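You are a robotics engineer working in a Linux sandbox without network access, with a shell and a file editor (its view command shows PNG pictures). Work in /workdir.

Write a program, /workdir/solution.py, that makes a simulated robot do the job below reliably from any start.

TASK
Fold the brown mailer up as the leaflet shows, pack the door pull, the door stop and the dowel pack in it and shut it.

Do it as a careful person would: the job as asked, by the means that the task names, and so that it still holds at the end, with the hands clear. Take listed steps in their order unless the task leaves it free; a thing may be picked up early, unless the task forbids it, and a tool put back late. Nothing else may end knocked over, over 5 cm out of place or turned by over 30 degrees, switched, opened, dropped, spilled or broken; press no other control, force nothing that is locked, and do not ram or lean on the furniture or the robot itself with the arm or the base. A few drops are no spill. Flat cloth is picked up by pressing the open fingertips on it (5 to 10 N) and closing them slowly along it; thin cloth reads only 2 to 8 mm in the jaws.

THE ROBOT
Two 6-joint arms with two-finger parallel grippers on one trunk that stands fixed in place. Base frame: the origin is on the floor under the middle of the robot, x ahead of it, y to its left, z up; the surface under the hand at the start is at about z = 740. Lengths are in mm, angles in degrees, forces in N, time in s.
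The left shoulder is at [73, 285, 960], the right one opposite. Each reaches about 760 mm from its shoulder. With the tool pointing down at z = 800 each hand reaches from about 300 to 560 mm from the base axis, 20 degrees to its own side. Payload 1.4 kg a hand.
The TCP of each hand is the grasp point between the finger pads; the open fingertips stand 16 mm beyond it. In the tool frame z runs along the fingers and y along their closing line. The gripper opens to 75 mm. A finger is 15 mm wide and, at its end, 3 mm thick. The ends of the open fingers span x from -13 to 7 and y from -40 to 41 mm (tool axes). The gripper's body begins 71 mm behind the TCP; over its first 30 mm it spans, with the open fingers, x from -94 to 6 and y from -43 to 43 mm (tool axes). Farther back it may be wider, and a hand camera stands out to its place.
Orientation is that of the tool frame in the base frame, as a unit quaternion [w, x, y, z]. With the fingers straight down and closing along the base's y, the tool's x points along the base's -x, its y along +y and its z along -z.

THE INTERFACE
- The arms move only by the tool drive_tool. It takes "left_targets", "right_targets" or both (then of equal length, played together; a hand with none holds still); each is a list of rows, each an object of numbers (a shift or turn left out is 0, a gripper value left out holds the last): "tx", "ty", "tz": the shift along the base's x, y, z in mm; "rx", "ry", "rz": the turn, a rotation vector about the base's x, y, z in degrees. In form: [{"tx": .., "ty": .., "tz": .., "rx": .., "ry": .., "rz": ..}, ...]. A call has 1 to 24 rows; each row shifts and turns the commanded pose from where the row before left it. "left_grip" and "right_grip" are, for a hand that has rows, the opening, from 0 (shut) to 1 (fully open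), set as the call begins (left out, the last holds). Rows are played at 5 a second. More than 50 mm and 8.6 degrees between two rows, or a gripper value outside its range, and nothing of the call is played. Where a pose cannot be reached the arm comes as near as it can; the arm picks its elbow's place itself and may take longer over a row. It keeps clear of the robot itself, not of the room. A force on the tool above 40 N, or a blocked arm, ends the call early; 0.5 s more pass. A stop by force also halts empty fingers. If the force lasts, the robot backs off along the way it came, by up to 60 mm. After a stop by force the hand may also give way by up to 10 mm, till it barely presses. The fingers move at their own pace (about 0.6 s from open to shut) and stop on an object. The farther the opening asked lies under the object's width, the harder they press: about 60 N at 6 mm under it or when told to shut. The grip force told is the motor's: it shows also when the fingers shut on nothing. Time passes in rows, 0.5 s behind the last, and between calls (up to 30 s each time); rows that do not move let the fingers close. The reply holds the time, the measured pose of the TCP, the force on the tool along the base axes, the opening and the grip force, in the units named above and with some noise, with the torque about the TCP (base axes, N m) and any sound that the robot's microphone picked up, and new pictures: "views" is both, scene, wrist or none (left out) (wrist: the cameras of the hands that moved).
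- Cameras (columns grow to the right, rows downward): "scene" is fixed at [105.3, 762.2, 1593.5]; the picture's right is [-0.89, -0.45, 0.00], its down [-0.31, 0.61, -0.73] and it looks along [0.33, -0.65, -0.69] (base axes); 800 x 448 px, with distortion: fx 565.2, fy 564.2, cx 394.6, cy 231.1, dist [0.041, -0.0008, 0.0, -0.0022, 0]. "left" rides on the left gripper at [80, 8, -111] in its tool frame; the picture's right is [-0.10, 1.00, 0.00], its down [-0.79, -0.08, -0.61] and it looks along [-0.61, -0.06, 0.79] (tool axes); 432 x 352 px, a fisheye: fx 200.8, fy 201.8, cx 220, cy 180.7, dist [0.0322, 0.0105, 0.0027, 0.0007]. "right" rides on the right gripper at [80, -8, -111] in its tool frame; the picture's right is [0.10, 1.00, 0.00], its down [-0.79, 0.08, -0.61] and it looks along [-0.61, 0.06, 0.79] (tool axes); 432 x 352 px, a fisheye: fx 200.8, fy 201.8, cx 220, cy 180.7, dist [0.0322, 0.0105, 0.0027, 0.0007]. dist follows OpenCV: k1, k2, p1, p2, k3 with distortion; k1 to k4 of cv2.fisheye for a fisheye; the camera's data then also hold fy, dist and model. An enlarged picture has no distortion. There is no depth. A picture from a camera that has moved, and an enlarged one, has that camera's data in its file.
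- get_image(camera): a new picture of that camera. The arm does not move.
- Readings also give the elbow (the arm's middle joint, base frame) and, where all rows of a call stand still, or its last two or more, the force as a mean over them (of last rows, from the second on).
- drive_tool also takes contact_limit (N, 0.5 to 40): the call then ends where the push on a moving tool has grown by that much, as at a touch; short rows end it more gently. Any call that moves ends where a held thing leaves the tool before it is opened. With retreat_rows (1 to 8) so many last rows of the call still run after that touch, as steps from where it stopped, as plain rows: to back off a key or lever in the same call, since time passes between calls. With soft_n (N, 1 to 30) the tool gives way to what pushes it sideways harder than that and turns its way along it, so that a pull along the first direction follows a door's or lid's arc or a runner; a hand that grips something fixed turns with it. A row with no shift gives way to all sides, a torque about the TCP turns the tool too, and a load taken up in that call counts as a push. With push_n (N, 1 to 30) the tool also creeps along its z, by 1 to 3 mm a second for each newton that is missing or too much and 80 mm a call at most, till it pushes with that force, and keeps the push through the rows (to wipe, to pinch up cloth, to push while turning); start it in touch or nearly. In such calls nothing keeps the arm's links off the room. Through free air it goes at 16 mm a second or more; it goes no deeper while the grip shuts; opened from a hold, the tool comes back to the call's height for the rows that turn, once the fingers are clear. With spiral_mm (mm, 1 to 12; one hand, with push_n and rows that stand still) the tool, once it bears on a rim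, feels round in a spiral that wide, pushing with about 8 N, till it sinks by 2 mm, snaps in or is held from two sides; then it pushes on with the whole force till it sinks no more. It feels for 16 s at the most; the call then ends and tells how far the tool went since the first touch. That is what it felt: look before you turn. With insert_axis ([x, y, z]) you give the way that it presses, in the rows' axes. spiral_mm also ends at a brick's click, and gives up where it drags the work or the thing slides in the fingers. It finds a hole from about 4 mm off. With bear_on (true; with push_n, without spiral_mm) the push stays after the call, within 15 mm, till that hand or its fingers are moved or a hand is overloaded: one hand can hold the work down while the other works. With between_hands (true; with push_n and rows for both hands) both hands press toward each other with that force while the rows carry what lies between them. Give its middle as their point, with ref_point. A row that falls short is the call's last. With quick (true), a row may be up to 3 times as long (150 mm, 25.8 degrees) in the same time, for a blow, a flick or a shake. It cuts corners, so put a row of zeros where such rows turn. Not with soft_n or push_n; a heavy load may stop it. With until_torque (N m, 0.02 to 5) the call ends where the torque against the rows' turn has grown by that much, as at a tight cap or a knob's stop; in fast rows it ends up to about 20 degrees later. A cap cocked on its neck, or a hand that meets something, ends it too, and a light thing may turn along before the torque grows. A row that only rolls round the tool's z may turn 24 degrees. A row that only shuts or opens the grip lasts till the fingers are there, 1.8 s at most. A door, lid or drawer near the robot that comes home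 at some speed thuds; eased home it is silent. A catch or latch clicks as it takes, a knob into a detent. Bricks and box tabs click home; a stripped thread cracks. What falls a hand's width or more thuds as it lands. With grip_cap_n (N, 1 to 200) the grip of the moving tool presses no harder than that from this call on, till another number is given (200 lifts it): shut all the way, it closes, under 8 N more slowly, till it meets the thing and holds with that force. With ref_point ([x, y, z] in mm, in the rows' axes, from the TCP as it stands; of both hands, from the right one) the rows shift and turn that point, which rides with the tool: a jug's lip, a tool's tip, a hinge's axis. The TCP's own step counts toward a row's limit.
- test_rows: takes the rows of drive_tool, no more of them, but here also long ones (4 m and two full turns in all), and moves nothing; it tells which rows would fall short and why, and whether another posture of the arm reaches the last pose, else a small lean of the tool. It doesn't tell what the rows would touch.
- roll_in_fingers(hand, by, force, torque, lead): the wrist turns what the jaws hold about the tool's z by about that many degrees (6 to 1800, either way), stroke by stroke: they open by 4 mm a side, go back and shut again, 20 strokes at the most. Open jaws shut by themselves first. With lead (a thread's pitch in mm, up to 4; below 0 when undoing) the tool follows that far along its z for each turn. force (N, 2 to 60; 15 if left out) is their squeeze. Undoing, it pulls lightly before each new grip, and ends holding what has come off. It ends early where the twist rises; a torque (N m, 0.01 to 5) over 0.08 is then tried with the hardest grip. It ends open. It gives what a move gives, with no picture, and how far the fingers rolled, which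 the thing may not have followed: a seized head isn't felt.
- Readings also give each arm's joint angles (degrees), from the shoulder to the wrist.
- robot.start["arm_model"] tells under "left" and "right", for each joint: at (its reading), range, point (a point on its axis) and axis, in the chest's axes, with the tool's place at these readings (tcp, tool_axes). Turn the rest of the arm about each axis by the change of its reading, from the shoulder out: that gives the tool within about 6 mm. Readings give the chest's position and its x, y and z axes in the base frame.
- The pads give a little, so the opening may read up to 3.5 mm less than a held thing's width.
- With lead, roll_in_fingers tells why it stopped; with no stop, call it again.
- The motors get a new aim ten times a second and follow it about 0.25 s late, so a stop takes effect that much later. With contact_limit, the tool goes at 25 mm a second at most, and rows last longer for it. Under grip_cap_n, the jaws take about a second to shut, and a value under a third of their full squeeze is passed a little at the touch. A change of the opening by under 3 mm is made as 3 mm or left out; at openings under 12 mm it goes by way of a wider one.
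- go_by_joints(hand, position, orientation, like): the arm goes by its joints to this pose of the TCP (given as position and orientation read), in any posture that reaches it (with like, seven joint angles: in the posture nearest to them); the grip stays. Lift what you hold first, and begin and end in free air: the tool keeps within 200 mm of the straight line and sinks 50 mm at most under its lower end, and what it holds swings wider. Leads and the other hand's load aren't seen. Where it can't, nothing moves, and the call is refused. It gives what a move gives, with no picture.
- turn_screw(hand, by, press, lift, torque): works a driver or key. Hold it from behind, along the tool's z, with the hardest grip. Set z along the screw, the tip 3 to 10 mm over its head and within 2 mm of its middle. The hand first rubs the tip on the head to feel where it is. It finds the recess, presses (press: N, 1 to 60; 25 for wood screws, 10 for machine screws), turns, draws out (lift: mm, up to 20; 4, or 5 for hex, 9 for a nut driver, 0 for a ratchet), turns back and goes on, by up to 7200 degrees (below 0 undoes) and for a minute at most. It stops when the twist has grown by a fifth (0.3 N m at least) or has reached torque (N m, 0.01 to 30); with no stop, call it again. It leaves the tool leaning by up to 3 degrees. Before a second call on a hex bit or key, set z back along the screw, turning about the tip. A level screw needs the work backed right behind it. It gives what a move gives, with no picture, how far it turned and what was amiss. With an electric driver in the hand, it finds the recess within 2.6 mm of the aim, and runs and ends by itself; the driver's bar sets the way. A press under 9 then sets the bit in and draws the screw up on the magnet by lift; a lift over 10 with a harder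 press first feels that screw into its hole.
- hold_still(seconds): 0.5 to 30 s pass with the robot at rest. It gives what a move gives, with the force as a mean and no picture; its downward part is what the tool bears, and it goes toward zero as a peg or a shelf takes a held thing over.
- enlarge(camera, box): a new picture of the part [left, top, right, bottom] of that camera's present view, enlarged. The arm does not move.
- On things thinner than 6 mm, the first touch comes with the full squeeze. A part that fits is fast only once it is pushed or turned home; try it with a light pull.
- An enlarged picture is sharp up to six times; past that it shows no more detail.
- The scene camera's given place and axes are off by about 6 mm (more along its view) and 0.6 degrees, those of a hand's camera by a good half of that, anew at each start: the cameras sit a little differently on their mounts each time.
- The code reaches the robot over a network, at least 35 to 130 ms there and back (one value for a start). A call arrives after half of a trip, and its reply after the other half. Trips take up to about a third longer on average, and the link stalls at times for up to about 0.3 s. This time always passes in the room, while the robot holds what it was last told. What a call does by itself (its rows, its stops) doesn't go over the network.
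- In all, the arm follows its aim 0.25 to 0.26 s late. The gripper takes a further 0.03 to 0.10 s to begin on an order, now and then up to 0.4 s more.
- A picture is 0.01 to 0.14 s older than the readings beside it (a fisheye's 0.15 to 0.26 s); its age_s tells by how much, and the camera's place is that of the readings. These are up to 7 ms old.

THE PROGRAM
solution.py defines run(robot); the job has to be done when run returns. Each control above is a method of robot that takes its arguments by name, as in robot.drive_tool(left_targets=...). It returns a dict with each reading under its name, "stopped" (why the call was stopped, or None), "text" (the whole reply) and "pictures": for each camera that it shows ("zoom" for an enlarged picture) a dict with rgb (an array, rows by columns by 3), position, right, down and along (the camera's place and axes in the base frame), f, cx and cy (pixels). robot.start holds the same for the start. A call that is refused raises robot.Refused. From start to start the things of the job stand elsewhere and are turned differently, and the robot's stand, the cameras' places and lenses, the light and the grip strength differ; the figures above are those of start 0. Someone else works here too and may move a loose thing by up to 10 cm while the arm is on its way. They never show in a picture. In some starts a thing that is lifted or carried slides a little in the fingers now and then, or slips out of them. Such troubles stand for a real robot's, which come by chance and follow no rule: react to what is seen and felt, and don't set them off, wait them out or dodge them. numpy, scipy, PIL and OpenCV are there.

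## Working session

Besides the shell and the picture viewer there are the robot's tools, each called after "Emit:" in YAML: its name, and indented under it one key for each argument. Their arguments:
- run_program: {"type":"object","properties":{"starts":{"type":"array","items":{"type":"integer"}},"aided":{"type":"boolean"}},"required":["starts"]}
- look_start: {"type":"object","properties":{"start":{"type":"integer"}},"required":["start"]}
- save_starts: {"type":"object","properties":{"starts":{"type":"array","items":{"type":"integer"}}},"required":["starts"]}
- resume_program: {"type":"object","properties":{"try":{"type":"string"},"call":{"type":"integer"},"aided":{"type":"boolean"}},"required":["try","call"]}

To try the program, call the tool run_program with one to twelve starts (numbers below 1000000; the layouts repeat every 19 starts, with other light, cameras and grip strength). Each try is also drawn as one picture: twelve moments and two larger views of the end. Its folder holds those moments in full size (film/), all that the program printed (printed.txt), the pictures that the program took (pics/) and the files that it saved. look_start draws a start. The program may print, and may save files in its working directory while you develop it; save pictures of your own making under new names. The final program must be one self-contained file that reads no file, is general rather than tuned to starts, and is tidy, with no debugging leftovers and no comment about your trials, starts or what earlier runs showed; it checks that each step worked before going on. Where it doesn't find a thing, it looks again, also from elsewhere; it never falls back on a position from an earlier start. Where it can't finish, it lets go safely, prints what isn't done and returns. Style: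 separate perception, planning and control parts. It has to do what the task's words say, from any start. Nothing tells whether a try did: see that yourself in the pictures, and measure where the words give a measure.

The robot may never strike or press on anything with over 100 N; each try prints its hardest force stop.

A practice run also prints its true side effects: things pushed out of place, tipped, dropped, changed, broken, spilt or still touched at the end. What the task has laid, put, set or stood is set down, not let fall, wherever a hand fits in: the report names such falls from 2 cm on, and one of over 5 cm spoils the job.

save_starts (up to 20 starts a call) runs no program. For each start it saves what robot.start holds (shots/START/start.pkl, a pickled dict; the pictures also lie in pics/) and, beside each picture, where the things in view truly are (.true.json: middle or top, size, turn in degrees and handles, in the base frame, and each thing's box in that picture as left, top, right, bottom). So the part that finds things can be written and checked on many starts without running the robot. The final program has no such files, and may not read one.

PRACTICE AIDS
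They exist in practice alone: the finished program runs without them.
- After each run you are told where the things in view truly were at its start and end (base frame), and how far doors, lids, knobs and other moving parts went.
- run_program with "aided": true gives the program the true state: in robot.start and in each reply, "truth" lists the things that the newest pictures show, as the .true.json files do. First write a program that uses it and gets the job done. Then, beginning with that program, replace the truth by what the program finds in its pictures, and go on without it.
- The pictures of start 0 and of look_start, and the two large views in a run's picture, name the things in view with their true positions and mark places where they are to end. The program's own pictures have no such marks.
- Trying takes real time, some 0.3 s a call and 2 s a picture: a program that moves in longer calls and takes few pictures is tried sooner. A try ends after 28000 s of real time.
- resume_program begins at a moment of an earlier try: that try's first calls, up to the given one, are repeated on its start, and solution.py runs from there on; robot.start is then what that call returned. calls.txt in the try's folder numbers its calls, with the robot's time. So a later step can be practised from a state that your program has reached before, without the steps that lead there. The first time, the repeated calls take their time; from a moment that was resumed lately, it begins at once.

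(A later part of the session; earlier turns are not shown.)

```bash
cd /workdir; cat f/perception.py
```

```text
from models import *


class View:
    """A picture with the camera that took it; table is the table's colour as this camera sees it."""

    def __init__(self, picture, place, rot, hidden, table):
        self.picture, self.place, self.rot, self.hidden, self.table = picture, place, rot, hidden, table

    def posed(self, place, rot):
        view = copy.copy(self)
        view.place, view.rot = place, rot
        return view

    def moved(self, change):
        """The same picture as seen by a camera shifted and turned a little."""
        return self.posed(self.place + change[:3], from_rotvec(change[3:]) @ self.rot)

    def project(self, points):
        """Pixels of points in the room; those that the fisheye cannot see land far outside the picture."""
        lens = self.picture
        x, y, z = np.moveaxis((points - self.place) @ self.rot, -1, 0)
        r = np.hypot(x, y) + 1e-9
        angle = np.arctan2(r, z)
        gain = angle * np.polyval([*lens['dist'][::-1], 1], angle ** 2) / r
        pixels = np.stack([lens['cx'] + lens['f'] * x * gain, lens['cy'] + lens['fy'] * y * gain], -1)
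        return np.where(angle[..., None] < 1.4, pixels, -1000.0)

    def shows(self, pixels):
        """Which pixels lie in the picture and are not covered by the robot."""
        return map_coordinates((~self.hidden).view(np.uint8), [pixels[..., 1], pixels[..., 0]], order=0) > 0

    def sample(self, image, pixels):
        return map_coordinates(image, [pixels[..., 1], pixels[..., 0]], order=1)

    def across(self, points, along, outward):
        """Pixels of points on edges, and the normals of those edges in the picture."""
        pixels = self.project(points)
        tangent = self.project(points + along) - pixels
        normal = tangent[:, ::-1] * [1, -1] / (np.linalg.norm(tangent, axis=1)[:, None] + 1e-9)
        return pixels, normal * np.sign(((self.project(points + outward) - pixels) * normal).sum(1))[:, None]

    @cached_property
    def logs(self):
        return np.log(gaussian_filter(self.picture['rgb'].astype(np.float32), (0.8, 0.8, 0)) + 12)

    @cached_property
    def yellowness(self):
        """High on card and pale wood, about zero on the table, the floor and the robot, in light and in shade."""
        return (self.logs - self.table) @ np.float32([-0.3, 1.3, -1])

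    @cached_property
    def redness(self):
        """About zero on the table, above that on red wood, below it on everything grey, yellow or green."""
        return (self.logs - self.table) @ np.float32([1, -1.45, 0.45])

    @cached_property
    def brightness(self):
        return np.ascontiguousarray(self.logs[..., 1])


def gripper_solids(gap):
    """Point sets in the tool frame whose hulls hold the fingers and the gripper's body."""
    profile = [(0, -6, 2.5), (20, -20, 6), (40, -38, 13), (55, -58, 18), (68, -90, 22), (74, -94, 24)]
    solids = [[(x, s * y, FINGERTIP - h) for h, back, thick in (lower, upper)
               for x in np.linspace(back, 6.5, 5) for y in (gap / 2, gap / 2 + thick)]
              for s in (1, -1) for lower, upper in zip(profile, profile[1:])]
    wide = max(48, gap / 2 + 24)
    for half, ends in ((wide, (-57, -74)), (45, (-60, -100))):
        solids.append([(x, y, z) for x in (-94, -40, 6.5) for y in np.linspace(-half, half, 7) for z in ends])
    solids.append([(-44 + 32 * cos(a), 32 * sin(a), z) for a in range(0, 360, 30) for z in (-100, -150, -200)])
    return [np.array(solid, float) for solid in solids]


class HandCamera:
    """The camera on one hand, with what has been learnt about its mount and its colours."""

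    def __init__(self, arm, start):
        self.arm = arm
        place, rot = self.stated(start['pictures'][arm.name])
        tcp, tool = arm.stated.pose(arm.reading)
        self.nominal = (place - tcp) @ tool, tool.T @ rot
        self.mount = np.zeros(6)
        self.table = np.zeros(3, np.float32)

    @staticmethod
    def stated(picture):
        return np.array(picture['position'], float), np.column_stack([picture[k] for k in ('right', 'down', 'along')])

    def pose(self, tcp, rot, mount):
        return tcp + rot @ (self.nominal[0] + mount[:3]), rot @ from_rotvec(mount[3:]) @ self.nominal[1]

    def view(self, picture, other):
        """The picture with the camera's true place; the joint readings follow from the place that it states."""
        arm = self.arm
        place, rot = self.stated(picture)
        rot = rot @ self.nominal[1].T
        arm.reading = arm.stated.solve(place - rot @ self.nominal[0], rot, arm.reading, steps=6)[0]
        tcp, rot = arm.chain.pose(arm.q)
        view = View(picture, *self.pose(tcp, rot, self.mount), None, self.table)
        hidden = np.zeros(picture['rgb'].shape[:2], np.uint8)
        for solid in gripper_solids(arm.gap):
            pixels = view.project(tcp + solid @ rot.T)
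            cv2.fillConvexPoly(hidden, cv2.convexHull(pixels[pixels[:, 0] > -999].astype(np.int32)), 1)
        centres, radii = other.spheres(other.q)
        sizes = picture['f'] * radii / np.linalg.norm(centres - view.place, axis=1)
        for pixel, size in zip(view.project(centres).astype(int).tolist(), sizes):
            cv2.circle(hidden, pixel, int(1.15 * size), 1, -1)
        rows, columns = np.indices(hidden.shape)
        hidden[np.hypot(columns - picture['cx'], rows - picture['cy']) > 1.12 * picture['f']] = 1
        view.hidden = cv2.dilate(hidden, np.ones((11, 11), np.uint8)) > 0
        return view

    def learn_table(self, views, blank):
        """Take the table's colour from just outside the rim of the flat blank."""
        ring, colours = blank.point((RIM_POINT + 25 * RIM_OUT)[BLANK_RIM]), []
        for view in views:
            pixels = view.project(ring[panel_at(blank.local(ring)) < 0])
            columns, rows = pixels[view.shows(pixels)].astype(int).T
            colours.append(view.logs[rows, columns] - view.logs[rows, columns, 1:2])
        self.table = np.median(np.vstack(colours), 0)


def table_grid(x_range, y_range, step, height=TABLE):
    x, y = np.meshgrid(np.arange(*x_range, step), np.arange(*y_range, step), indexing='ij')
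    return np.stack([x, y, np.full(x.shape, height)], -1).astype(float)


def peaks(curves):
    """Place, to a fraction of a step, and height of the top of each row."""
    rows, top = np.arange(len(curves)), curves[:, 1:-1].argmax(1) + 1
    a, b, c = curves[rows, top - 1], curves[rows, top], curves[rows, top + 1]
    return top + np.clip(0.5 * (a - c) / np.minimum(a - 2 * b + c, -1e-6), -1, 1), b


def robust_step(misfit, spread, offset=0.0, weight=1.0, least=0.4):
    """One Gauss-Newton step that gives little weight to outliers.

    Spread is how far each unknown may stray from its first guess, offset how far it has already."""
    residual = misfit(np.zeros(len(spread)))
    jac = np.stack([(misfit(0.01 * e) - residual) / 0.01 for e in np.eye(len(spread))], 1)
    scale = max(least, 1.5 * np.median(np.abs(residual)))
    weight = weight / (1 + (residual / scale) ** 2) ** 2 / scale ** 2
    normal = jac.T @ (weight[:, None] * jac) + np.diag(1 / spread ** 2)
    return -np.linalg.solve(normal, jac.T @ (weight * residual) + offset / spread ** 2), residual


def search_blank(view, near=None):
    """Rough pose of the flat blank: the best match of its outline to the card colour on the table."""
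    step, half = 8, 46
    grid = table_grid((200 - half * step, 620 + half * step), (-350 - half * step, 350 + half * step), step)
    pixels = view.project(grid)
    seen, colour = view.shows(pixels), view.sample(view.yellowness, pixels)
    low, high = np.percentile(colour[seen], [40, 96])
    card = (np.clip(2 * (colour - (low + high) / 2) / (high - low + 1e-3), -0.7, 0.7) * seen).astype(np.float32)
    best = None
    for yaw in range(-180, 180, 5) if near is None else near.yaw + np.arange(-16, 17, 4):
        shape = np.zeros((2 * half + 1, 2 * half + 1), np.uint8)
        for panel in PANELS.values():
            corners = panel['outline'] @ turn(UP, yaw)[:2, :2].T / step + half
            cv2.fillPoly(shape, [np.round(corners[:, ::-1]).astype(np.int32)], 1)
        template = 1.5 * shape - 0.5 * cv2.dilate(shape, np.ones((9, 9), np.uint8))
        score = cv2.matchTemplate(card, template.astype(np.float32), cv2.TM_CCORR)
        if near is not None:
            score[np.linalg.norm(grid[half:-half, half:-half] - near.origin, axis=-1) > 130] = -1e9
        i, j = np.unravel_index(score.argmax(), score.shape)
        if best is None or score[i, j] > best[0]:
            best = score[i, j], Mailer(*grid[i + half, j + half, :2], yaw)
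    return best[1]


def register(view, blank):
    """Correct a view's camera pose by the rim of the flat blank; also gives how many rim points fit."""
    image = gaussian_filter(view.picture['rgb'].astype(np.float32) @ np.float32([0.3, 0.9, -0.6]), 0.7)
    points, outward = blank.point(RIM_POINT[BLANK_RIM] + CARD * UP), RIM_OUT[BLANK_RIM] @ blank.rot.T
    for reach in (22, 14, 8, 5, 3, 3):
        pixels, normal = view.across(points, np.cross(UP, outward), outward)
        offsets = np.arange(-reach - 1.5, reach + 1.6, 0.5)
        line = pixels[:, None] + offsets[:, None] * normal[:, None]
        profile, seen = view.sample(image, line), view.shows(line)
        found, strength = peaks((profile[:, :-2] - profile[:, 2:]) * seen[:, :-2] * seen[:, 2:])
        good = (strength > 4) & view.shows(pixels)
        if good.sum() < 40:
            return view, 0
        target = pixels + (offsets[1] + 0.5 * found)[:, None] * normal

        def misfit(change):
            return ((view.moved(change).project(points[good]) - target[good]) * normal[good]).sum(1)

        for _ in range(4):
            change, residual = robust_step(misfit, np.array([20, 20, 20, 6, 6, 6.0]))
            view = view.moved(change)
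    return view, int((np.abs(residual) < 0.8).sum())


def sight_blank(view, blank):
    """The view with its camera placed where it must be if the flat blank lies at this pose."""
    rough = search_blank(view, blank)
    return register(view.posed(blank.point(rough.local(view.place)), blank.rot @ rough.rot.T @ view.rot), blank)


def fit_arms(sightings, blank):
    """Fit the joint offsets and camera mounts to views registered on the blank; gives the blank's pose and the misfit.

    A sighting is (hand camera, joint readings, registered view)."""
    cameras = list(dict.fromkeys(camera for camera, _, _ in sightings))
    prior = np.r_[0.01, 0.01, 0.01, np.tile(np.r_[[0.25] * 6, [1.4] * 3, [0.25] * 3, [1.4] * 3], len(cameras))]

    def unpack(x):
        return Mailer(blank.x + x[0], blank.y + x[1], blank.yaw + x[2]), dict(zip(cameras, x[3:].reshape(-1, 15)))

    def misfit(x):
        moved, unknowns = unpack(x)
        chains = {camera: camera.arm.stated.corrected(unknowns[camera]) for camera in cameras}
        errors = []
        for camera, q, view in sightings:
            place, rot = camera.pose(*chains[camera].pose(q), unknowns[camera][9:])
            errors += [moved.local(place) - blank.local(view.place),
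                       4 * to_rotvec(moved.rot.T @ rot @ view.rot.T @ blank.rot)]
        return np.r_[np.concatenate(errors), prior * x]

    rough = least_squares(misfit, np.zeros(len(prior)), max_nfev=5)
    fit = least_squares(misfit, rough.x, loss='soft_l1', f_scale=2.5, max_nfev=8)
    moved, unknowns = unpack(fit.x)
    for camera in cameras:
        camera.arm.chain, camera.mount = camera.arm.stated.corrected(unknowns[camera]), unknowns[camera][9:]
    return moved, np.sqrt(np.mean(fit.fun[:6 * len(sightings)] ** 2))


class Edges:
    """The edges of a mailer that a view should show: against the background, or against a panel lit otherwise."""

    def __init__(self, box, view):
        rots = box.stacked[0][RIM_PANEL]
        points, outward = box.carried(RIM_PANEL, RIM_POINT), np.einsum('nij,nj->ni', rots, RIM_OUT)
        face, rays = rots[:, :, 2], points - view.place
        distance, along = np.linalg.norm(rays, axis=1), np.cross(face, outward)
        side = np.cross(along, rays) / distance[:, None]
        keep = np.linalg.norm(side, axis=1) > 0.25
        side *= (np.sign((side * outward).sum(1)) / (np.linalg.norm(side, axis=1) + 1e-9))[:, None]
        pixels, normal = view.across(points, along, side)
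        keep &= view.shows(pixels)
        before = box.cast(view.place, points[keep] - 1.5 * side[keep])[0]
        behind, neighbour = box.cast(view.place, points[keep] + 4 * side[keep])
        alike = (box.stacked[0][neighbour, :, 2] * face[keep]).sum(1) > cos(28)
        free = np.isinf(behind)
        plain = (before > distance[keep] - 9) & (behind > distance[keep] - 14) & (free | ~alike)
        chosen = np.flatnonzero(keep)[plain]
        thick = np.sign((side * face).sum(1))[chosen] * CARD / 2
        self.view, self.free, self.panel, self.normal = view, free[plain], RIM_PANEL[chosen], normal[chosen]
        self.points = RIM_POINT[chosen] + np.outer(thick, UP)

    def pixels(self, box):
        return self.view.project(box.carried(self.panel, self.points))

    def response(self, box, offsets, half):
        """How much like its edge the picture looks at these offsets from each point, in steps of twice half."""
        view = self.view
        line = self.pixels(box)[:, None] + offsets[:, None] * self.normal[:, None]
        inner, outer = line - half * self.normal[:, None], line + half * self.normal[:, None]
        colour = view.sample(view.yellowness, inner) - view.sample(view.yellowness, outer)
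        shade = np.abs(view.sample(view.brightness, inner) - view.sample(view.brightness, outer))
        against = np.maximum(colour, 0) / 0.08 * (1 + np.minimum(shade, 0.3))
        return np.where(self.free[:, None], against, shade / 0.2) * view.shows(inner) * view.shows(outer)

    def search(self, box, reach):
        """The offset in pixels to the nearest clear edge from each point, and how clear that edge is."""
        offsets = np.arange(-reach, reach + 0.1, 0.5)
        response = np.sqrt(self.response(box, offsets, 1.25))
        found, strength = peaks(response * np.exp(-0.5 * (offsets / (1.3 * reach)) ** 2))
        return offsets[0] + 0.5 * found, np.clip(2.5 * strength - 1.25, 0, 1)

    def found(self, box):
        """The part of the outline that is where it should be."""
        there = self.response(box, np.array([-1.0, 0, 1]), 1.5).max(1) > 0.6
        return there[self.free].sum() / max(self.free.sum(), 25)

    def support(self, box, half=2.0):
        """Edges that are there, less those that are missing."""
        response = np.minimum(self.response(box, np.array([-half / 2, half / 2]), half).max(1), 1)
        return np.where(self.free, 1.7 * response - 0.7, 0.8 * response - 0.2).sum()


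def support(box, views, half=2.0):
    return sum(Edges(box, view).support(box, half) for view in views)


def varied(box, names, change):
    return Mailer(box.x + change[0], box.y + change[1], box.yaw + change[2],
                  {**box.folds, **{name: box.folds[name] + angle for name, angle in zip(names, change[3:])}})


class MailerFit:
    """A mailer fitted to some views; doubts tell how far each fold may be from the guess, shift how far its place."""
    CAMERA_SPREAD = [0.35, 0.35, 0.5, 0.12, 0.12, 0.06]

    def __init__(self, guess, views, doubts, shift=12):
        self.guess, self.taken, self.names = guess, views, list(doubts)
        self.spread = np.r_[shift / 4, shift / 4, shift / 12, np.array([*doubts.values()]) / 4,
                            self.CAMERA_SPREAD * len(views)]
        self.change = np.zeros(len(self.spread))
        self.refine(16, 10, 6)
        for i, doubt in enumerate(doubts.values()):
            if doubt >= 10:
                self.scan(3 + i, doubt)
        self.refine(6, 4, 3)
        self.box, self.views = self.state(self.change)
        self.quality = [Edges(self.box, view).found(self.box) for view in self.views]

    def state(self, change):
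        cameras = change[3 + len(self.names):].reshape(-1, 6)
        return varied(self.guess, self.names, change), [view.moved(c) for view, c in zip(self.taken, cameras)]

    def scan(self, index, doubt):
        """Try one fold over its whole range."""
        def worth(angle):
            self.change[index] = angle
            return support(*self.state(self.change), 2.5) - 3 * abs(angle) / doubt
        self.change[index] = max([self.change[index], *np.arange(-doubt, doubt + 0.1, 2.5)], key=worth)

    def refine(self, *reaches):
        """Draw the mailer's edges onto those in the views, sought so many pixels away."""
        for reach in reaches:
            box, views = self.state(self.change)
            edges = [Edges(box, view) for view in views]
            found = [e.search(box, reach) for e in edges]
            targets = [e.pixels(box) + f[0][:, None] * e.normal for e, f in zip(edges, found)]
            weight = np.concatenate([f[1] * np.where(e.free, 1, 0.35) for e, f in zip(edges, found)])
            if weight.sum() < 12:
                return

            def misfit(step):
                moved, cameras = self.state(self.change + step)
                return np.concatenate([((view.project(moved.carried(e.panel, e.points)) - target) * e.normal).sum(1)
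                                       for view, e, target in zip(cameras, edges, targets)])

            for _ in range(2):
                self.change += robust_step(misfit, self.spread, self.change, weight, least=0.4 + reach / 4)[0]


def search_mailer(guess, views, reach=130):
    """Rough pose of a mailer that has been moved: where its shape covers most card and its surroundings least."""
    rng = np.random.default_rng(0)
    rims = [Edges(guess, view) for view in views]
    body = guess.local(rng.permutation(guess.cloud())[:160])
    ring = guess.local(rng.permutation(np.vstack([
        guess.carried(RIM_PANEL, RIM_POINT + 18 * RIM_OUT)]))[:400])
    shifts = table_grid((-reach, reach + 1), (-reach, reach + 1), 10, 0).reshape(-1, 1, 3)
    best = None
    for spin in range(-32, 33, 4):
        box, score = guess.at(guess.x, guess.y, guess.yaw + spin), 0
        for view in views:
            card = np.clip((view.yellowness - 0.07) / 0.04, -1, 1) * ~view.hidden
            around = box.point(ring)[np.isinf(box.cast(view.place, box.point(ring))[0])]
            for points, sign in ((box.point(body), 1), (around, -1)):
                score = score + sign * view.sample(card, view.project(points + shifts)).sum(1) / max(len(points), 1)
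        if best is None or score.max() > best[0]:
            best = score.max(), box.at(*(box.origin + shifts[score.argmax(), 0])[:2], box.yaw)
    return best[1]


class TableMap:
    """The extent of the table, and the tall things that stand on it."""
    STEP = 5

    def __init__(self, views, blank):
        self.grid = table_grid((60, 1100), (-850, 850), self.STEP)
        votes, count = np.zeros((2, *self.grid.shape[:2]))
        middle = np.linalg.norm(self.grid - blank.origin, axis=-1) < 600
        for view in views:
            pixels = view.project(self.grid)
            seen = view.shows(pixels)
            bare = (np.abs(view.sample(view.redness, pixels)) < 0.055) & (view.sample(view.yellowness, pixels) < 0.11)
            light = view.sample(view.brightness, pixels)
            bare &= seen & (light > np.median(light[bare & seen & middle]) - 0.5)
            votes, count = votes + bare, count + seen
        bare = cv2.medianBlur((votes > 0.45 * count).view(np.uint8), 3)
        card = cv2.dilate((panel_at(blank.local(self.grid)) >= 0).view(np.uint8), np.ones((5, 5), np.uint8)) > 0
        parts = label(cv2.morphologyEx(bare * ~card, cv2.MORPH_OPEN, np.ones((7, 7), np.uint8)))[0]
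        beside = np.unique(parts[distance_transform_edt(~card) < 4])
        cells = self.grid[np.isin(parts, beside[beside > 0])]
        self.frame = min((Placed(0, 0, yaw) for yaw in np.arange(-9, 9, 0.5)), key=lambda f: self.area(f, cells))
        self.low, self.high = np.percentile(self.frame.local(cells)[:, :2], [0.3, 99.7], axis=0)
        other = (bare == 0) & ~card & (self.inset(self.grid) > 30)
        other = cv2.morphologyEx(other.view(np.uint8), cv2.MORPH_CLOSE, np.ones((3, 3), np.uint8))
        parts = label(cv2.morphologyEx(other, cv2.MORPH_OPEN, np.ones((3, 3), np.uint8)))[0]
        large = np.flatnonzero(np.bincount(parts.ravel())[1:] * self.STEP ** 2 > 25000) + 1
        self.tall = binary_fill_holes(np.isin(parts, large))
        self.clear = distance_transform_edt(~self.tall) * self.STEP

    @staticmethod
    def area(frame, cells):
        return np.diff(np.percentile(frame.local(cells)[:, :2], [0.3, 99.7], axis=0), axis=0).prod()

    def inset(self, points):
        """How far points lie within the table's edges."""
        local = self.frame.local(points)[..., :2]
        return np.minimum(local - self.low, self.high - local).min(-1)

    def clearance(self, points):
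        """How far points lie from the foot of anything tall."""
        cells = (points - self.grid[0, 0])[..., :2] / self.STEP
        return map_coordinates(self.clear, np.moveaxis(cells, -1, 0), order=1, mode='nearest')

    def cloud(self):
        rim = self.tall & (distance_transform_edt(self.tall) < 1.5)
        return (self.grid[rim][::2] + np.arange(0, 281, 14)[:, None, None] * UP).reshape(-1, 3)


def likeness(view, name):
    """Which pixels have the colour of a ware."""
    if name == 'door pull':
        return (view.redness > 0.045) & (view.yellowness > 0.035)
    if name == 'dowel pack':
        return view.redness < -0.2
    return (view.yellowness - 0.7 * view.redness > 0.125) & (view.redness < -0.04) & (view.redness > -0.2)


def silhouette(thing, eye, grid):
    """Which cells of a level grid the faces of a thing cover, seen from an eye."""
    shape, step = np.zeros(grid.shape[:2], np.uint8), grid[1, 0, 0] - grid[0, 0, 0]
    for face in thing.faces():
        face = eye + (face - eye) * ((eye[2] - grid[0, 0, 2]) / np.maximum(eye[2] - face[:, 2], 20))[:, None]
        cv2.fillPoly(shape, [np.round(16 * (face - grid[0, 0])[:, 1::-1] / step).astype(np.int32)], 1, shift=4)
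    return shape > 0


def moments(points):
    """Middle of some points, and the heading of their length."""
    return points.mean(0), heading(np.linalg.eigh(np.cov(points[:, :2].T))[1][:, 1])


def match_ware(ware, eye, grid, patch, seen):
    """Shift and turn a ware till its silhouette lies like a patch of a grid; also gives how well they agree."""
    middle, length = moments(grid[patch])
    for _ in range(4):
        shape = silhouette(ware, eye, grid) & seen
        if shape.sum() < 30:
            return 0, ware
        centre, axis = moments(grid[shape])
        ware = ware.at(*(ware.origin + middle - centre)[:2], ware.yaw + wrap(length - axis, 180), ware.origin[2])
    shape = silhouette(ware, eye, grid) & seen
    return (shape & patch).sum() / (shape | patch).sum(), ware


def patches(view, name, grid, seen):
    """The patches of a level grid that have about the colour and the size of a ware."""
    alike = (view.sample(likeness(view, name).astype(np.float32), view.project(grid)) > 0.5) & seen
    parts = label(cv2.morphologyEx(alike.view(np.uint8), cv2.MORPH_CLOSE, np.ones((3, 3), np.uint8)))[0]
    areas = np.bincount(parts.ravel()) * (grid[1, 0, 0] - grid[0, 0, 0]) ** 2
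    return [binary_fill_holes(parts == i) & seen for i in range(1, len(areas)) if 600 < areas[i] < 12000]


def sight_ware(view, name, grid, box, table):
    """For each patch in a view that could be a ware on the table, how well it matches and how the ware would lie."""
    off_card = distance_transform_edt(~silhouette(box, view.place, grid)) * (grid[1, 0, 0] - grid[0, 0, 0])
    seen = view.shows(view.project(grid)) & (off_card > 6) & (table.clearance(grid) > 6) & (table.inset(grid) > -30)
    sightings = []
    for patch in patches(view, name, grid, seen):
        (middle, length), matches = moments(grid[patch]), []
        for lie, end in product(WARES[name]['lies'], (0, 180)):
            score, ware = match_ware(Ware(name, *middle[:2], length + end, lie), view.place, grid, patch, seen)
            shape = silhouette(ware, view.place, grid)
            matches.append((score * (0.96 if lie else 1) * min(1, 1.2 * (shape & seen).sum() / max(shape.sum(), 1)), ware))
        sightings.append(max(matches, key=lambda match: match[0]))
    return [sighting for sighting in sightings if sighting[0] > 0.62]


def find_ware(views, name, box, table, near=None):
    """The ware as it lies on the table, where most views agree, or None."""
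    if near is None:
        grid = table_grid((120, 900), (-750, 750), 3, TABLE + 8)
    else:
        grid = table_grid((near.x - 190, near.x + 190), (near.y - 190, near.y + 190), 1.25, TABLE + 8)
    sightings = [sighting for view in views for sighting in sight_ware(view, name, grid, box, table)]

    def worth(sighting):
        score, ware = sighting
        return score + sum(s - 0.6 for s, other in sightings if np.linalg.norm(other.origin - ware.origin) < 30)

    return max(sightings, key=worth)[1] if sightings else None
```

```bash
cd /workdir; cat motion.py base.py steps.py devx.py tape.py b.sh dry.py
```

```text
from core import *

FINGERTIP = 16.0
JAW = 75.0
NO_FORCE = np.zeros(3)
SHELF = 162, 852
ESCAPES = (0, 0), (60, 0), (130, 0), (210, 0), (290, 0), (20, 70), (90, 90)


class Setback(Exception):
    """A step did not go as planned."""


def hand_spheres(gap):
    """Centres, in the tool frame, and radii of spheres that cover the gripper and its camera."""
    spheres = [(x, s * (gap / 2 + r / 2), FINGERTIP - h, r) for s in (1, -1)
               for h, back, r in ((4, -4, 4), (12, -10, 4), (22, -17, 5), (36, -30, 8), (52, -48, 11), (64, -70, 12))
               for x in np.linspace(back, 6.5 - r, 1 + int((6.5 - back) / (1.6 * r)))]
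    wide = max(41, gap / 2 + 22) - 12
    spheres += [(x, y, -70, 14) for x in np.linspace(-82, -6, 5) for y in np.linspace(-wide, wide, 5)]
    spheres += [(-44, 0, z, 38) for z in (-100, -130, -160)] + [(x, 0, -128, 12) for x in (10, 30, 50)]
    return np.array(spheres + [(88, 0, -120, 26)])


class Arm:
    """Turns wanted fingertip poses and forces into joint aims that allow for soft joints, friction and play."""
    STIFFNESS = np.array([80, 80, 80, 10, 10, 10.0])
    FRICTION = np.array([0.35, 1.25, 0.88, 0.7, 0.82, 0.52])
    PLAY = np.array([0.19, 0.06, 0.05, 0.08, 0.1, 0.0])

    def __init__(self, name, start):
        self.name = name
        self.side = 1 if name == 'left' else -1
        self.stated = self.chain = Chain(start['arm_model'][name])
        self.bias = np.array([0, 0, -0.25, 0, 0, 0])
        self.point = np.array([0, 0, FINGERTIP])
        self.grip = None
        self.adrift = False
        self.read(start)
        self.restart()

    def read(self, reply):
        rough = np.array(reply[self.name + '_joint angles'])[Chain.JOINTS]
        self.reading = self.stated.solve(np.array(reply[self.name + '_position']),
                                         from_quat(reply[self.name + '_orientation']), rough, steps=4)[0]
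        self.gap = reply[self.name + '_finger_gap']
        self.load = np.array(reply[self.name + '_wrist_force'])

    def restart(self):
        """Plan on from where the arm stands."""
        self.aim = self.wanted = self.farthest = self.reading
        self.sense, self.trim = np.zeros(6), np.zeros(6)
        self.force = NO_FORCE
        self.queue = []

    @property
    def q(self):
        """The joint angles, which trail their motors by the play."""
        return self.reading - self.PLAY * self.sense

    def pose(self, q=None):
        """Place of the working point, and the tool axes."""
        tcp, rot = self.chain.pose(self.q if q is None else q)
        return tcp + rot @ self.point, rot

    def planned(self):
        return self.pose(self.wanted)

    def solve(self, place, rot, q):
        return self.chain.solve(place - rot @ self.point, rot, q)

    def posture(self, place, rot):
        """Joint readings for a pose, wherever the arm stands now, and by how much they miss it."""
        azimuth = heading(place - self.chain.points[0])
        best = None
        for roll in (0, -80, 80):
            found = self.solve(place, rot, np.array([azimuth, 50, 60, 40, 90, roll]))
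            best = found if best is None or found[1] < best[1] else best
            if best[1] < 0.1:
                break
        return best

    def step(self, q, force):
        moved = q - self.farthest
        self.sense = np.where((moved * self.sense <= 0) & (np.abs(moved) > 0.15), np.sign(moved), self.sense)
        self.farthest = np.where(moved * self.sense > 0, q, self.farthest)
        self.wanted, self.force = q, force
        self.send(self.FRICTION * self.sense)

    def send(self, lead, counter=NO_FORCE, at=NO_FORCE):
        tcp, rot, points, directions = self.chain.links(self.wanted)
        torque = (np.cross(directions, tcp + rot @ self.point - points) @ self.force
                  + np.cross(directions, at - points) @ counter) / 1000
        aim = self.wanted + self.bias + self.trim + lead + self.PLAY * self.sense + np.degrees(torque / self.STIFFNESS)
        self.queue.append(np.clip(aim, self.chain.range[:, 0] + 0.3, self.chain.range[:, 1] - 0.3))

    def brace(self, counter=NO_FORCE, at=NO_FORCE):
        """Queue a row in which the arm stands firm in its friction and answers a force at some point."""
        self.send(0, counter, at)

    def line(self, place=None, rot=None, force=None, speed=120, spin=35, rows=1):
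        """Queue a straight move of the working point, ending with this force on what it touches."""
        p0, r0 = self.planned()
        f0 = self.force
        shift = np.zeros(3) if place is None else place - p0
        swing = np.zeros(3) if rot is None else to_rotvec(rot @ r0.T)
        force = f0 if force is None else np.asarray(force, float)
        rows = int(max(rows, np.ceil(5 * max(np.linalg.norm(shift) / speed, np.linalg.norm(swing) / spin) - 0.02)))
        for f in np.arange(1, rows + 1) / rows:
            q, miss = self.solve(p0 + f * shift, from_rotvec(f * swing) @ r0, self.wanted)
            if miss > 2: say('   IK miss', self.name, round(miss, 1), p0 + f * shift, q)
            if miss > 15:
                raise Setback(f'the {self.name} arm cannot reach there')
            self.step(q, f0 + f * (force - f0))

    def spheres(self, q):
        """Centres and radii of spheres that cover the arm from the elbow on."""
        tcp, rot, points, directions = self.chain.links(q)
        hand = hand_spheres(self.gap if self.grip is None else max(self.gap, self.grip * JAW))
        links = np.r_[np.linspace(points[2], points[3], 9), [points[4], points[4] - 42 * directions[4]]]
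        return np.r_[tcp + hand[:, :3] @ rot.T, links], np.r_[hand[:, 3], np.full(len(links), 38)]

    def room(self, q, things, beside=None, beyond=0):
        """Least distance of the arm, from so far behind the fingertips on, to things, table, shelf and the other arm."""
        points, sizes = self.spheres(q)
        counted = np.linalg.norm(points - self.pose(q)[0], axis=1) >= beyond
        points, sizes = points[counted], sizes[counted]
        gaps = [things.query(points)[0], points[:, 2] - TABLE,
                np.hypot(np.maximum(points[:, 0] - SHELF[0], 0), np.maximum(points[:, 2] - SHELF[1], 0))]
        if beside is not None:
            gaps.append((np.linalg.norm(points[:, None] - beside[0], axis=-1) - beside[1]).min(1) - 20)
        return (np.min(gaps, 0) - sizes).min()

    def margin(self, q):
        """Degrees left to the nearest joint limit."""
        return np.abs(q[:, None] - self.chain.range).min()

    def route(self, stations):
        """Postures, a row apart, of an eased move by the joints through some postures."""
        stations = np.array([self.wanted, *stations])
        poses = [self.pose(q) for q in stations]
        rows = [0.01 + max(np.abs(qb - qa).max() / 6, np.linalg.norm(b[0] - a[0]) / 32,
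                           np.linalg.norm(to_rotvec(b[1] @ a[1].T)) / 6)
                for qa, qb, a, b in zip(stations, stations[1:], poses, poses[1:])]
        marks, count = np.r_[0, np.cumsum(rows)], 3 + int(sum(rows))
        at = marks[-1] * (1 - cos(180 * np.arange(1, count + 1) / count)) / 2
        return np.stack([np.interp(at, marks, joint) for joint in stations.T], 1)

    def correct(self):
        """Queue a nudge that takes out what is left of the error at the end of a free move."""
        error = self.wanted - self.q
        sense = np.where(np.abs(error) > 0.1, np.sign(error), self.sense)
        nudge = np.where(np.abs(error) > 0.1, error + 0.8 * (self.FRICTION + self.PLAY) * (sense - self.sense), 0)
        self.queue.append(self.aim + nudge)
        self.sense, self.farthest = sense, self.wanted

    def stiffen(self):
        """Lean against whatever load has pushed the arm off its plan."""
        self.trim = np.clip(self.trim + 0.8 * (self.wanted - self.q), -9, 9)

    def relax(self, rows=3):
        """Queue rows in which the arm stops pressing and leaning."""
        force, trim = self.force, self.trim
        for f in np.linspace(1, 0, rows + 1)[1:]:
            self.trim = f * trim
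            self.step(self.wanted, f * force)

    def use(self, finger=None, gap=None):
        """Work with the middle of the fingertips, or with the one fingertip that lies toward a direction."""
        across = 0 if finger is None else np.sign(self.planned()[1][:, 1] @ finger) * (self.gap if gap is None else gap) / 2
        self.point = np.array([0, across, FINGERTIP])

    def open(self, gap):
        self.grip = float(np.clip(gap / JAW, 0, 1))


def rest_pose(arm):
    """Where an arm waits: high, on its own side and out of the other's way."""
    return np.array([250, 470 * arm.side, 960.0]), leaning(35 * arm.side)


class Rig:
    """Plays the queued moves of both arms."""

    def __init__(self, robot):
        self.robot = robot
        self.left, self.right = Arm('left', robot.start), Arm('right', robot.start)
        self.arms = self.left, self.right

    def other(self, arm):
        return self.left if arm is self.right else self.right

    def note(self, reply):
        for arm in self.arms:
            arm.read(reply)
        return reply

    def go(self, still=0, **options):
        arms = [arm for arm in self.arms if arm.queue or arm.grip is not None]
        if not arms:
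            return None
        count = max(1, max(len(arm.queue) for arm in arms)) + still
        rows = {arm: [] for arm in arms}
        for i in range(count):
            steps = {}
            for arm in arms:
                p0, r0 = arm.stated.pose(arm.aim)
                arm.aim = arm.queue[i] if i < len(arm.queue) else arm.aim
                p1, r1 = arm.stated.pose(arm.aim)
                steps[arm] = np.r_[p1 - p0, to_rotvec(r1 @ r0.T)]
            parts = 1 + int(max(max(np.linalg.norm(s[:3]) / 49, np.linalg.norm(s[3:]) / 8.5) for s in steps.values()))
            for arm in arms:
                rows[arm] += [dict(zip(('tx', 'ty', 'tz', 'rx', 'ry', 'rz'), (steps[arm] / parts).tolist()))] * parts
        options.update({arm.name + '_grip': arm.grip for arm in arms if arm.grip is not None})
        for arm in arms:
            arm.queue, arm.grip = [], None
        for i in range(0, len(rows[arms[0]]), 24):
            reply = self.note(self.robot.drive_tool(**{a.name + '_targets': rows[a][i:i + 24] for a in arms}, **options))
            if reply['stopped'] or 'short' in reply['text']:
                say('   STOP', reply['stopped'], [l for l in reply['text'].split(chr(10)) if 'short' in l or 'stop' in l])
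                for arm in arms:
                    arm.restart()
                    arm.adrift = True
                raise Setback('a move was cut short')
        return reply

    def anchor(self, arm):
        """In free air, tell the robot anew where the arm is to be, since a stop leaves that uncertain."""
        tcp, rot = arm.stated.pose(arm.aim)
        x, y, z, w = Rotation.from_matrix(rot).as_quat()
        self.note(self.robot.go_by_joints(hand=arm.name, position=tcp.tolist(), orientation=[w, x, y, z],
                                          like=np.insert(arm.aim, 2, 0).tolist()))
        arm.adrift = False

    def obstacles(self):
        return np.zeros((1, 3))

    def travel(self, arm, place, rot):
        """Queue a move through free air, by the first of some ways that keeps clear of everything."""
        goal, miss = arm.posture(place, rot)
        if miss > 15:
            say('   IK miss travel', arm.name, round(miss, 1), place, goal)
            raise Setback(f'the {arm.name} arm cannot reach there')
        things, other = cKDTree(self.obstacles()), self.other(arm)
        beside, start = other.spheres(other.wanted), arm.planned()[0]

        def room(q):
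            return arm.room(q, things, beside)

        def raised(q, height, back):
            p, r = arm.pose(q)
            return arm.solve(p + height * UP - back * r[:, 2], r, q)[0]

        ends = room(arm.wanted), room(goal)
        home = arm.posture(*rest_pose(arm))[0]
        outs, ins = ([raised(q, *escape) for escape in ESCAPES] for q in (arm.wanted, goal))
        ways = [[]] + [[a, *via, b] for via in ([], [home], [raised(home, 130, 0)]) for a in outs for b in ins]
        least, best = 14, None
        for way in sorted(ways, key=lambda way: np.abs(np.diff([arm.wanted, *way, goal], axis=0)).max(1).sum()):
            route, lack = arm.route([*way, goal]), 0
            for q in route[np.argsort(np.arange(len(route)) % 4, kind='stable')]:
                here = arm.pose(q)[0]
                need = min(30, ends[0] + 0.2 * np.linalg.norm(here - start), ends[1] + 0.2 * np.linalg.norm(here - place))
                lack = max(lack, (need - room(q)) * 20 / max(need, 12))
                if lack >= least:
                    break
            else:
                least, best = lack, route
            if least < 3:
                break
        if least >= 3 or min(ends) < 3: say('   TRAVEL', arm.name, 'lack', float(least), 'ends', *ends)
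        if best is None:
            raise Setback(f'the {arm.name} arm finds no free way')
        arm.trim = np.zeros(6)
        for q in best:
            arm.step(q, NO_FORCE)

    def settle(self, arm, tolerance=1.5):
        """Play what is queued and bring the arm onto its planned place."""
        self.go(still=2)
        for _ in range(3):
            if np.linalg.norm(arm.pose()[0] - arm.planned()[0]) > tolerance:
                arm.correct()
                self.go(still=2)
from sight import *


def viewpoints(arm, camera, target, count):
    """Varied hand poses from which the camera faces the target."""
    spread = np.random.default_rng(1)
    poses = []
    for _ in range(600):
        azimuth = heading(target - arm.chain.points[0])
        rot = from_rotvec([*spread.uniform(-32, 32, 2), 0]) @ leaning(azimuth, 8, spread.uniform(-95, 95))
        gaze = rot @ unit([-0.35, 0, 1])
        place = target + [*spread.uniform(-40, 40, 2), 0] - gaze * spread.uniform(240, 380)
        place = place - rot @ (camera.nominal[0] - arm.point)
        if not (290 < place[0] < 490 and -70 < place[1] * arm.side < 300 and place[2] > TABLE + 100):
            continue
        q, miss = arm.posture(place, rot)
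        if miss < 0.5 and np.abs(q[:, None] - arm.chain.range).min() > 8:
            poses.append((q[5], place, rot))
        if len(poses) == count:
            break
    return [pose[1:] for pose in sorted(poses, key=lambda pose: pose[0])]


class Bench(Rig):
    """The robot with its cameras, and what it knows of the mailer."""

    def __init__(self, robot):
        super().__init__(robot)
        self.cameras = {arm: HandCamera(arm, robot.start) for arm in self.arms}
        self.box = None

    def obstacles(self):
        return np.zeros((1, 3)) if self.box is None else self.box.cloud()

    def shoot(self, arm):
        self.reply = self.robot.get_image(camera=arm.name)
        return self.cameras[arm].view(self.reply['pictures'][arm.name])

    def rest(self, *arms):
        for arm in arms:
            arm.use()
            self.travel(arm, *rest_pose(arm))
        self.go()

    def calibrate(self):
        found = []
        for arm in self.arms:
            view = self.cameras[arm].view(self.robot.start['pictures'][arm.name])
            blank = search_blank(view)
            found.append((register(view, blank)[1], blank))
        blank = max(found, key=lambda item: item[0])[1]
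        self.rest(*self.arms)
        sightings = []
        for arm in self.arms:
            camera, lags = self.cameras[arm], []
            target = 0.5 * blank.point([0, 50, 0]) + 0.5 * np.array([400, 90 * arm.side, TABLE])
            for pose in viewpoints(arm, camera, target, 10):
                self.travel(arm, *pose)
                self.go(still=2)
                view, fitting = sight_blank(self.shoot(arm), blank)
                lags.append(arm.wanted - arm.q)
                if fitting > 100:
                    sightings.append((camera, arm.q, view))
            arm.bias = arm.bias + 0.7 * np.mean(lags, 0)
            self.rest(arm)
        self.box, misfit = calibrate(sightings, blank)
        say('calibrated', len(sightings), round(misfit, 2), [self.box.x, self.box.y, self.box.yaw], *[np.r_[a.stated.at - a.chain.at, self.cameras[a].mount] for a in self.arms])

    def find_flat(self, arm):
        view = self.shoot(arm)
        seen, fitting = sight_blank(view, self.box)
        rot = view.rot @ seen.rot.T
        place = view.place + rot @ (self.box.origin - seen.place)
        self.box = Mailer(place[0], place[1], heading(rot @ self.box.rot[:, 0]), self.box.folds)
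        say('flat', fitting, place, self.box.yaw)

    def drag(self, arm, handle, goal, closing):
        """Slide the mailer to a goal with both open fingertips pressed on a spot of it."""
        box = self.box
        spin = wrap(goal.yaw - box.yaw)
        start = box.point(handle)
        rot = leaning(closing - spin / 2)
        arm.use()
        arm.open(JAW)
        self.travel(arm, start + 70 * UP, rot)
        self.go()
        arm.line(start + 10 * UP, speed=70)
        arm.line(start, speed=20)
        arm.line(force=-12 * UP, rows=3)
        self.go()
        self.show(arm)
        count = 1 + int(max(abs(spin) / 4, np.linalg.norm(goal.origin - box.origin) / 12))
        for f in np.arange(1, count + 1) / count:
            place = start + f * (goal.point(handle) - start)
            arm.line(place, turn(UP, f * spin) @ rot, force=-12 * UP + 6.5 * unit(goal.point(handle) - start + 1e-3))
        self.go()
        self.show(arm)
        arm.line(force=NO_FORCE, rows=3)
        arm.line(goal.point(handle) + 150 * UP)
        self.go(still=1)
        self.box = goal
from base import *
U, V = np.array([1.0, 0, 0]), np.array([0, 1.0, 0])


def hand(azimuth, dip, roll=0):
    return leaning(azimuth, 90 - dip, roll)


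def blend(keys, at):
    """Tool axes between keys of (parameter, tool axes)."""
    rotations = Rotation.from_matrix([key[1] for key in keys])
    return Slerp([key[0] for key in keys], rotations)(np.clip(at, keys[0][0], keys[-1][0])).as_matrix()


class Folder(Bench):
    def pinch(self, arm, spot, outward, camera, peak, skew=0, shut=0.86):
        box = self.box

        def tool(a):
            return box.rot @ axes((outward * sin(a) - UP * cos(a)) * cos(skew) - camera * sin(skew), camera)
        place = box.point(spot)
        arm.use()
        arm.open(JAW)
        self.travel(arm, place + box.rot @ outward * JAW / 2 + 70 * UP, tool(-5))
        self.go()
        arm.use(-box.rot @ outward, JAW)
        arm.line(place + 12 * UP, speed=70)
        self.settle(arm)
        self.show(arm, 'over')
        arm.line(place, speed=20)
        arm.line(force=-22 * UP, rows=4)
        self.go(still=1)
        self.show(arm, 'pressed')
        arm.open(shut * JAW)
        self.go(still=5, grip_cap_n=14)
        self.show(arm, 'closed')
        arm.use(-box.rot @ outward)
        arm.line(place, tool(peak), spin=20)
        self.go(still=1)
        self.show(arm, 'tilted')
        self.look(arm.name)
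        arm.open(JAW)
        self.go(still=2)
        arm.line(force=NO_FORCE, rows=3)
        arm.line(place + 30 * UP)
        arm.line(place + 110 * UP, tool(10), spin=45)
        self.go(still=1)

    def hold(self, arm, spot, rot, gap=0, force=18, height=50):
        place = self.box.point(spot)
        arm.use()
        arm.open(gap)
        self.travel(arm, place + height * UP, self.box.rot @ rot)
        arm.line(place + 12 * UP, speed=70)
        arm.line(place, speed=20)
        arm.line(force=-force * UP, rows=4)
        self.go()

    def let_go(self, arm, height=130):
        arm.line(force=NO_FORCE, rows=3)
        arm.line(arm.planned()[0] + height * UP)
        self.go()

    def sweep(self, arm, name, path, hands, start, end, pressing=True, holder=None):
        """Queue a push that turns a panel."""
        for angle in np.linspace(start, end, 1 + int(abs(end - start) / (5 if pressing else 8)))[1:]:
            place, rot, force = self.pushing(name, path, hands, angle)
            arm.line(place, rot, force * (1 if pressing else 0.3))
            while holder and len(holder.queue) < len(arm.queue):
                holder.brace(-arm.force, place)

    def pushing(self, name, path, hands, angle):
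        """Path rows are (angle, u, v, offset, force, give of the parent panel)."""
        path = np.array(path, float)
        u, v, off, force, give = (np.interp(angle, path[:, 0], column) for column in path.T[1:])
        parent = PANELS[name]['parent']
        place, panel = self.box.folded({name: angle, parent: self.box.folds.get(parent, 0) + give}).on(name, u, v, off)
        return place, self.box.rot @ blend(hands, angle), force * panel[:, 2]
from base import *
np.set_printoptions(precision=1,suppress=True,linewidth=200)
def say(*a):
    with open('dbg.txt','a') as f: print(*[round(float(x),1) if isinstance(x,float) else np.array(x) if isinstance(x,list) and x and isinstance(x[0],float) else x for x in a],file=f)
def pname(n): return n.replace('brown mailer ','').replace(' wall top',' top').replace(' wall','').replace('lid wing','wing').replace('tuck flap','tuck')
def short(n): return n.replace('left ','L').replace('right ','R').replace('front ear','fe').replace('back ear','be')
class DevMix:
    def note(s,r):
        if 'left_position' in r: Rig.note(s,r)
        for l in r['text'].split('\n'):
            if 'sound' in l or 'click' in l or 'heard' in l: say('   SOUND',l)
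        return r
    def n(s): return s.robot.__dict__.get('n',0)
    def show(s,a,tag=''):
        p,R=a.pose();p0,R0=a.planned();say(f'[{s.n()}]',tag,a.name[0],'tip',s.box.local(p),'err',(p-p0)@s.box.rot,to_rotvec(R@R0.T)@s.box.rot,'F',a.load@s.box.rot,'gap',a.gap)
    def tie(s):
        t=[t for t in s.robot.start['truth'] if t['name']=='brown mailer'][0];s.T0=Mailer(*t['centre'][:2],t['yaw']),s.box
    def cal(s,p): return s.T0[1].point(s.T0[0].local(p))
    def truth(s,r,tag='',take=True):
        T=r.get('truth',[]);box=s.box;F={pname(t['name']):t['now'] for t in T if 'now' in t};txt=''
        for t in T:
            if t['name']=='brown mailer':
                p=s.cal(t['centre']);box=Mailer(p[0],p[1],t['yaw']+s.T0[1].yaw-s.T0[0].yaw,box.folds);txt=f"{p[0]:.0f} {p[1]:.0f} z{t['centre'][2]:.0f} yaw {box.yaw:.1f} tilt {t['tilt']}"
        say(f'[{s.n()}]',tag,'TRUTH',txt,' '.join(f"{short(k)}={v:.0f}" for k,v in sorted(F.items()) if abs(v)>.7))
        if take: s.box=box.folded(F)
    def expect(s,**k):s.box=s.box.folded(k)
    def look(s,c='scene',tag='',box=None,take=True):
        r=s.note(s.robot.get_image(camera=c) if box is None else s.robot.enlarge(camera=c,box=box));s.truth(r,tag,take);return r
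class Dev(DevMix,Folder):pass
import pickle as _pk
class Tape:
    "development only: records replies; replays the first calls of an earlier try before going live"
    def __init__(s,robot):
        s.r=robot;s.Refused=robot.Refused;s.old=[];s.n=0;s.f=open('tape.pkl','wb');s.start=robot.start
        if RESUME:
            f=open(f'/workdir/runs/{RESUME[0]}/tape.pkl','rb');s.start=_pk.load(f);s.old=[_pk.load(f) for _ in range(RESUME[1])]
        _pk.dump(s.start,s.f)
    def __getattr__(s,name):
        def call(**k):
            if s.n<len(s.old):
                n0,k0,r=s.old[s.n]
                if n0!=name: raise RuntimeError(f'tape differs at {s.n+1}: {n0} vs {name}')
            else:
                try:r=dict(getattr(s.r,name)(**k))
                except s.Refused as e:r=str(e)
            s.n+=1;_pk.dump((name,k,r),s.f);s.f.flush()
            if s.n==len(s.old): open('dbg.txt','w').write(f'--- live after call {s.n}\n')
            if isinstance(r,str):raise s.Refused(r)
            return r
        return call
_run=run
def run(robot): _run(Tape(robot))
python3 build.py core.py motion.py sight.py base.py steps.py devx.py "$@"
"dry run of solution.py: after the tape, a robot that is always where it is wanted"
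import sys,os,pickle,traceback,numpy as np
os.chdir('/workdir/tmp');open('dbg.txt','w').close()
g={};exec(compile(open('/workdir/solution.py').read(),'/workdir/solution.py','exec'),g)
class Fake:
    class Refused(Exception):pass
    start=pickle.load(open('/workdir/shots/13/start.pkl','rb'));gap={}
    def __getattr__(s,n):
        def f(**k):
            for h in('left','right'):
                if h+'_grip' in k:s.gap[h]=75*k[h+'_grip']
            return {'stopped':None,'text':'','fake':True,'left_position':0,'pictures':s.start['pictures']}
        return f
old=g['Arm'].read
def read(a,r):
    if not r.get('fake'):return old(a,r)
    a.reading=a.wanted+a.PLAY*a.sense;a.gap=Fake.gap.get(a.name,a.gap)
g['Arm'].read=read;g['DRY']=True
try:g['run'](Fake())
except Exception:print(''.join(traceback.format_exc().splitlines(True)[-9:])[:1200])
os.system('grep -E "IK miss|TRAVEL|NOTE" dbg.txt | cut -c1-170 | head -12')
```

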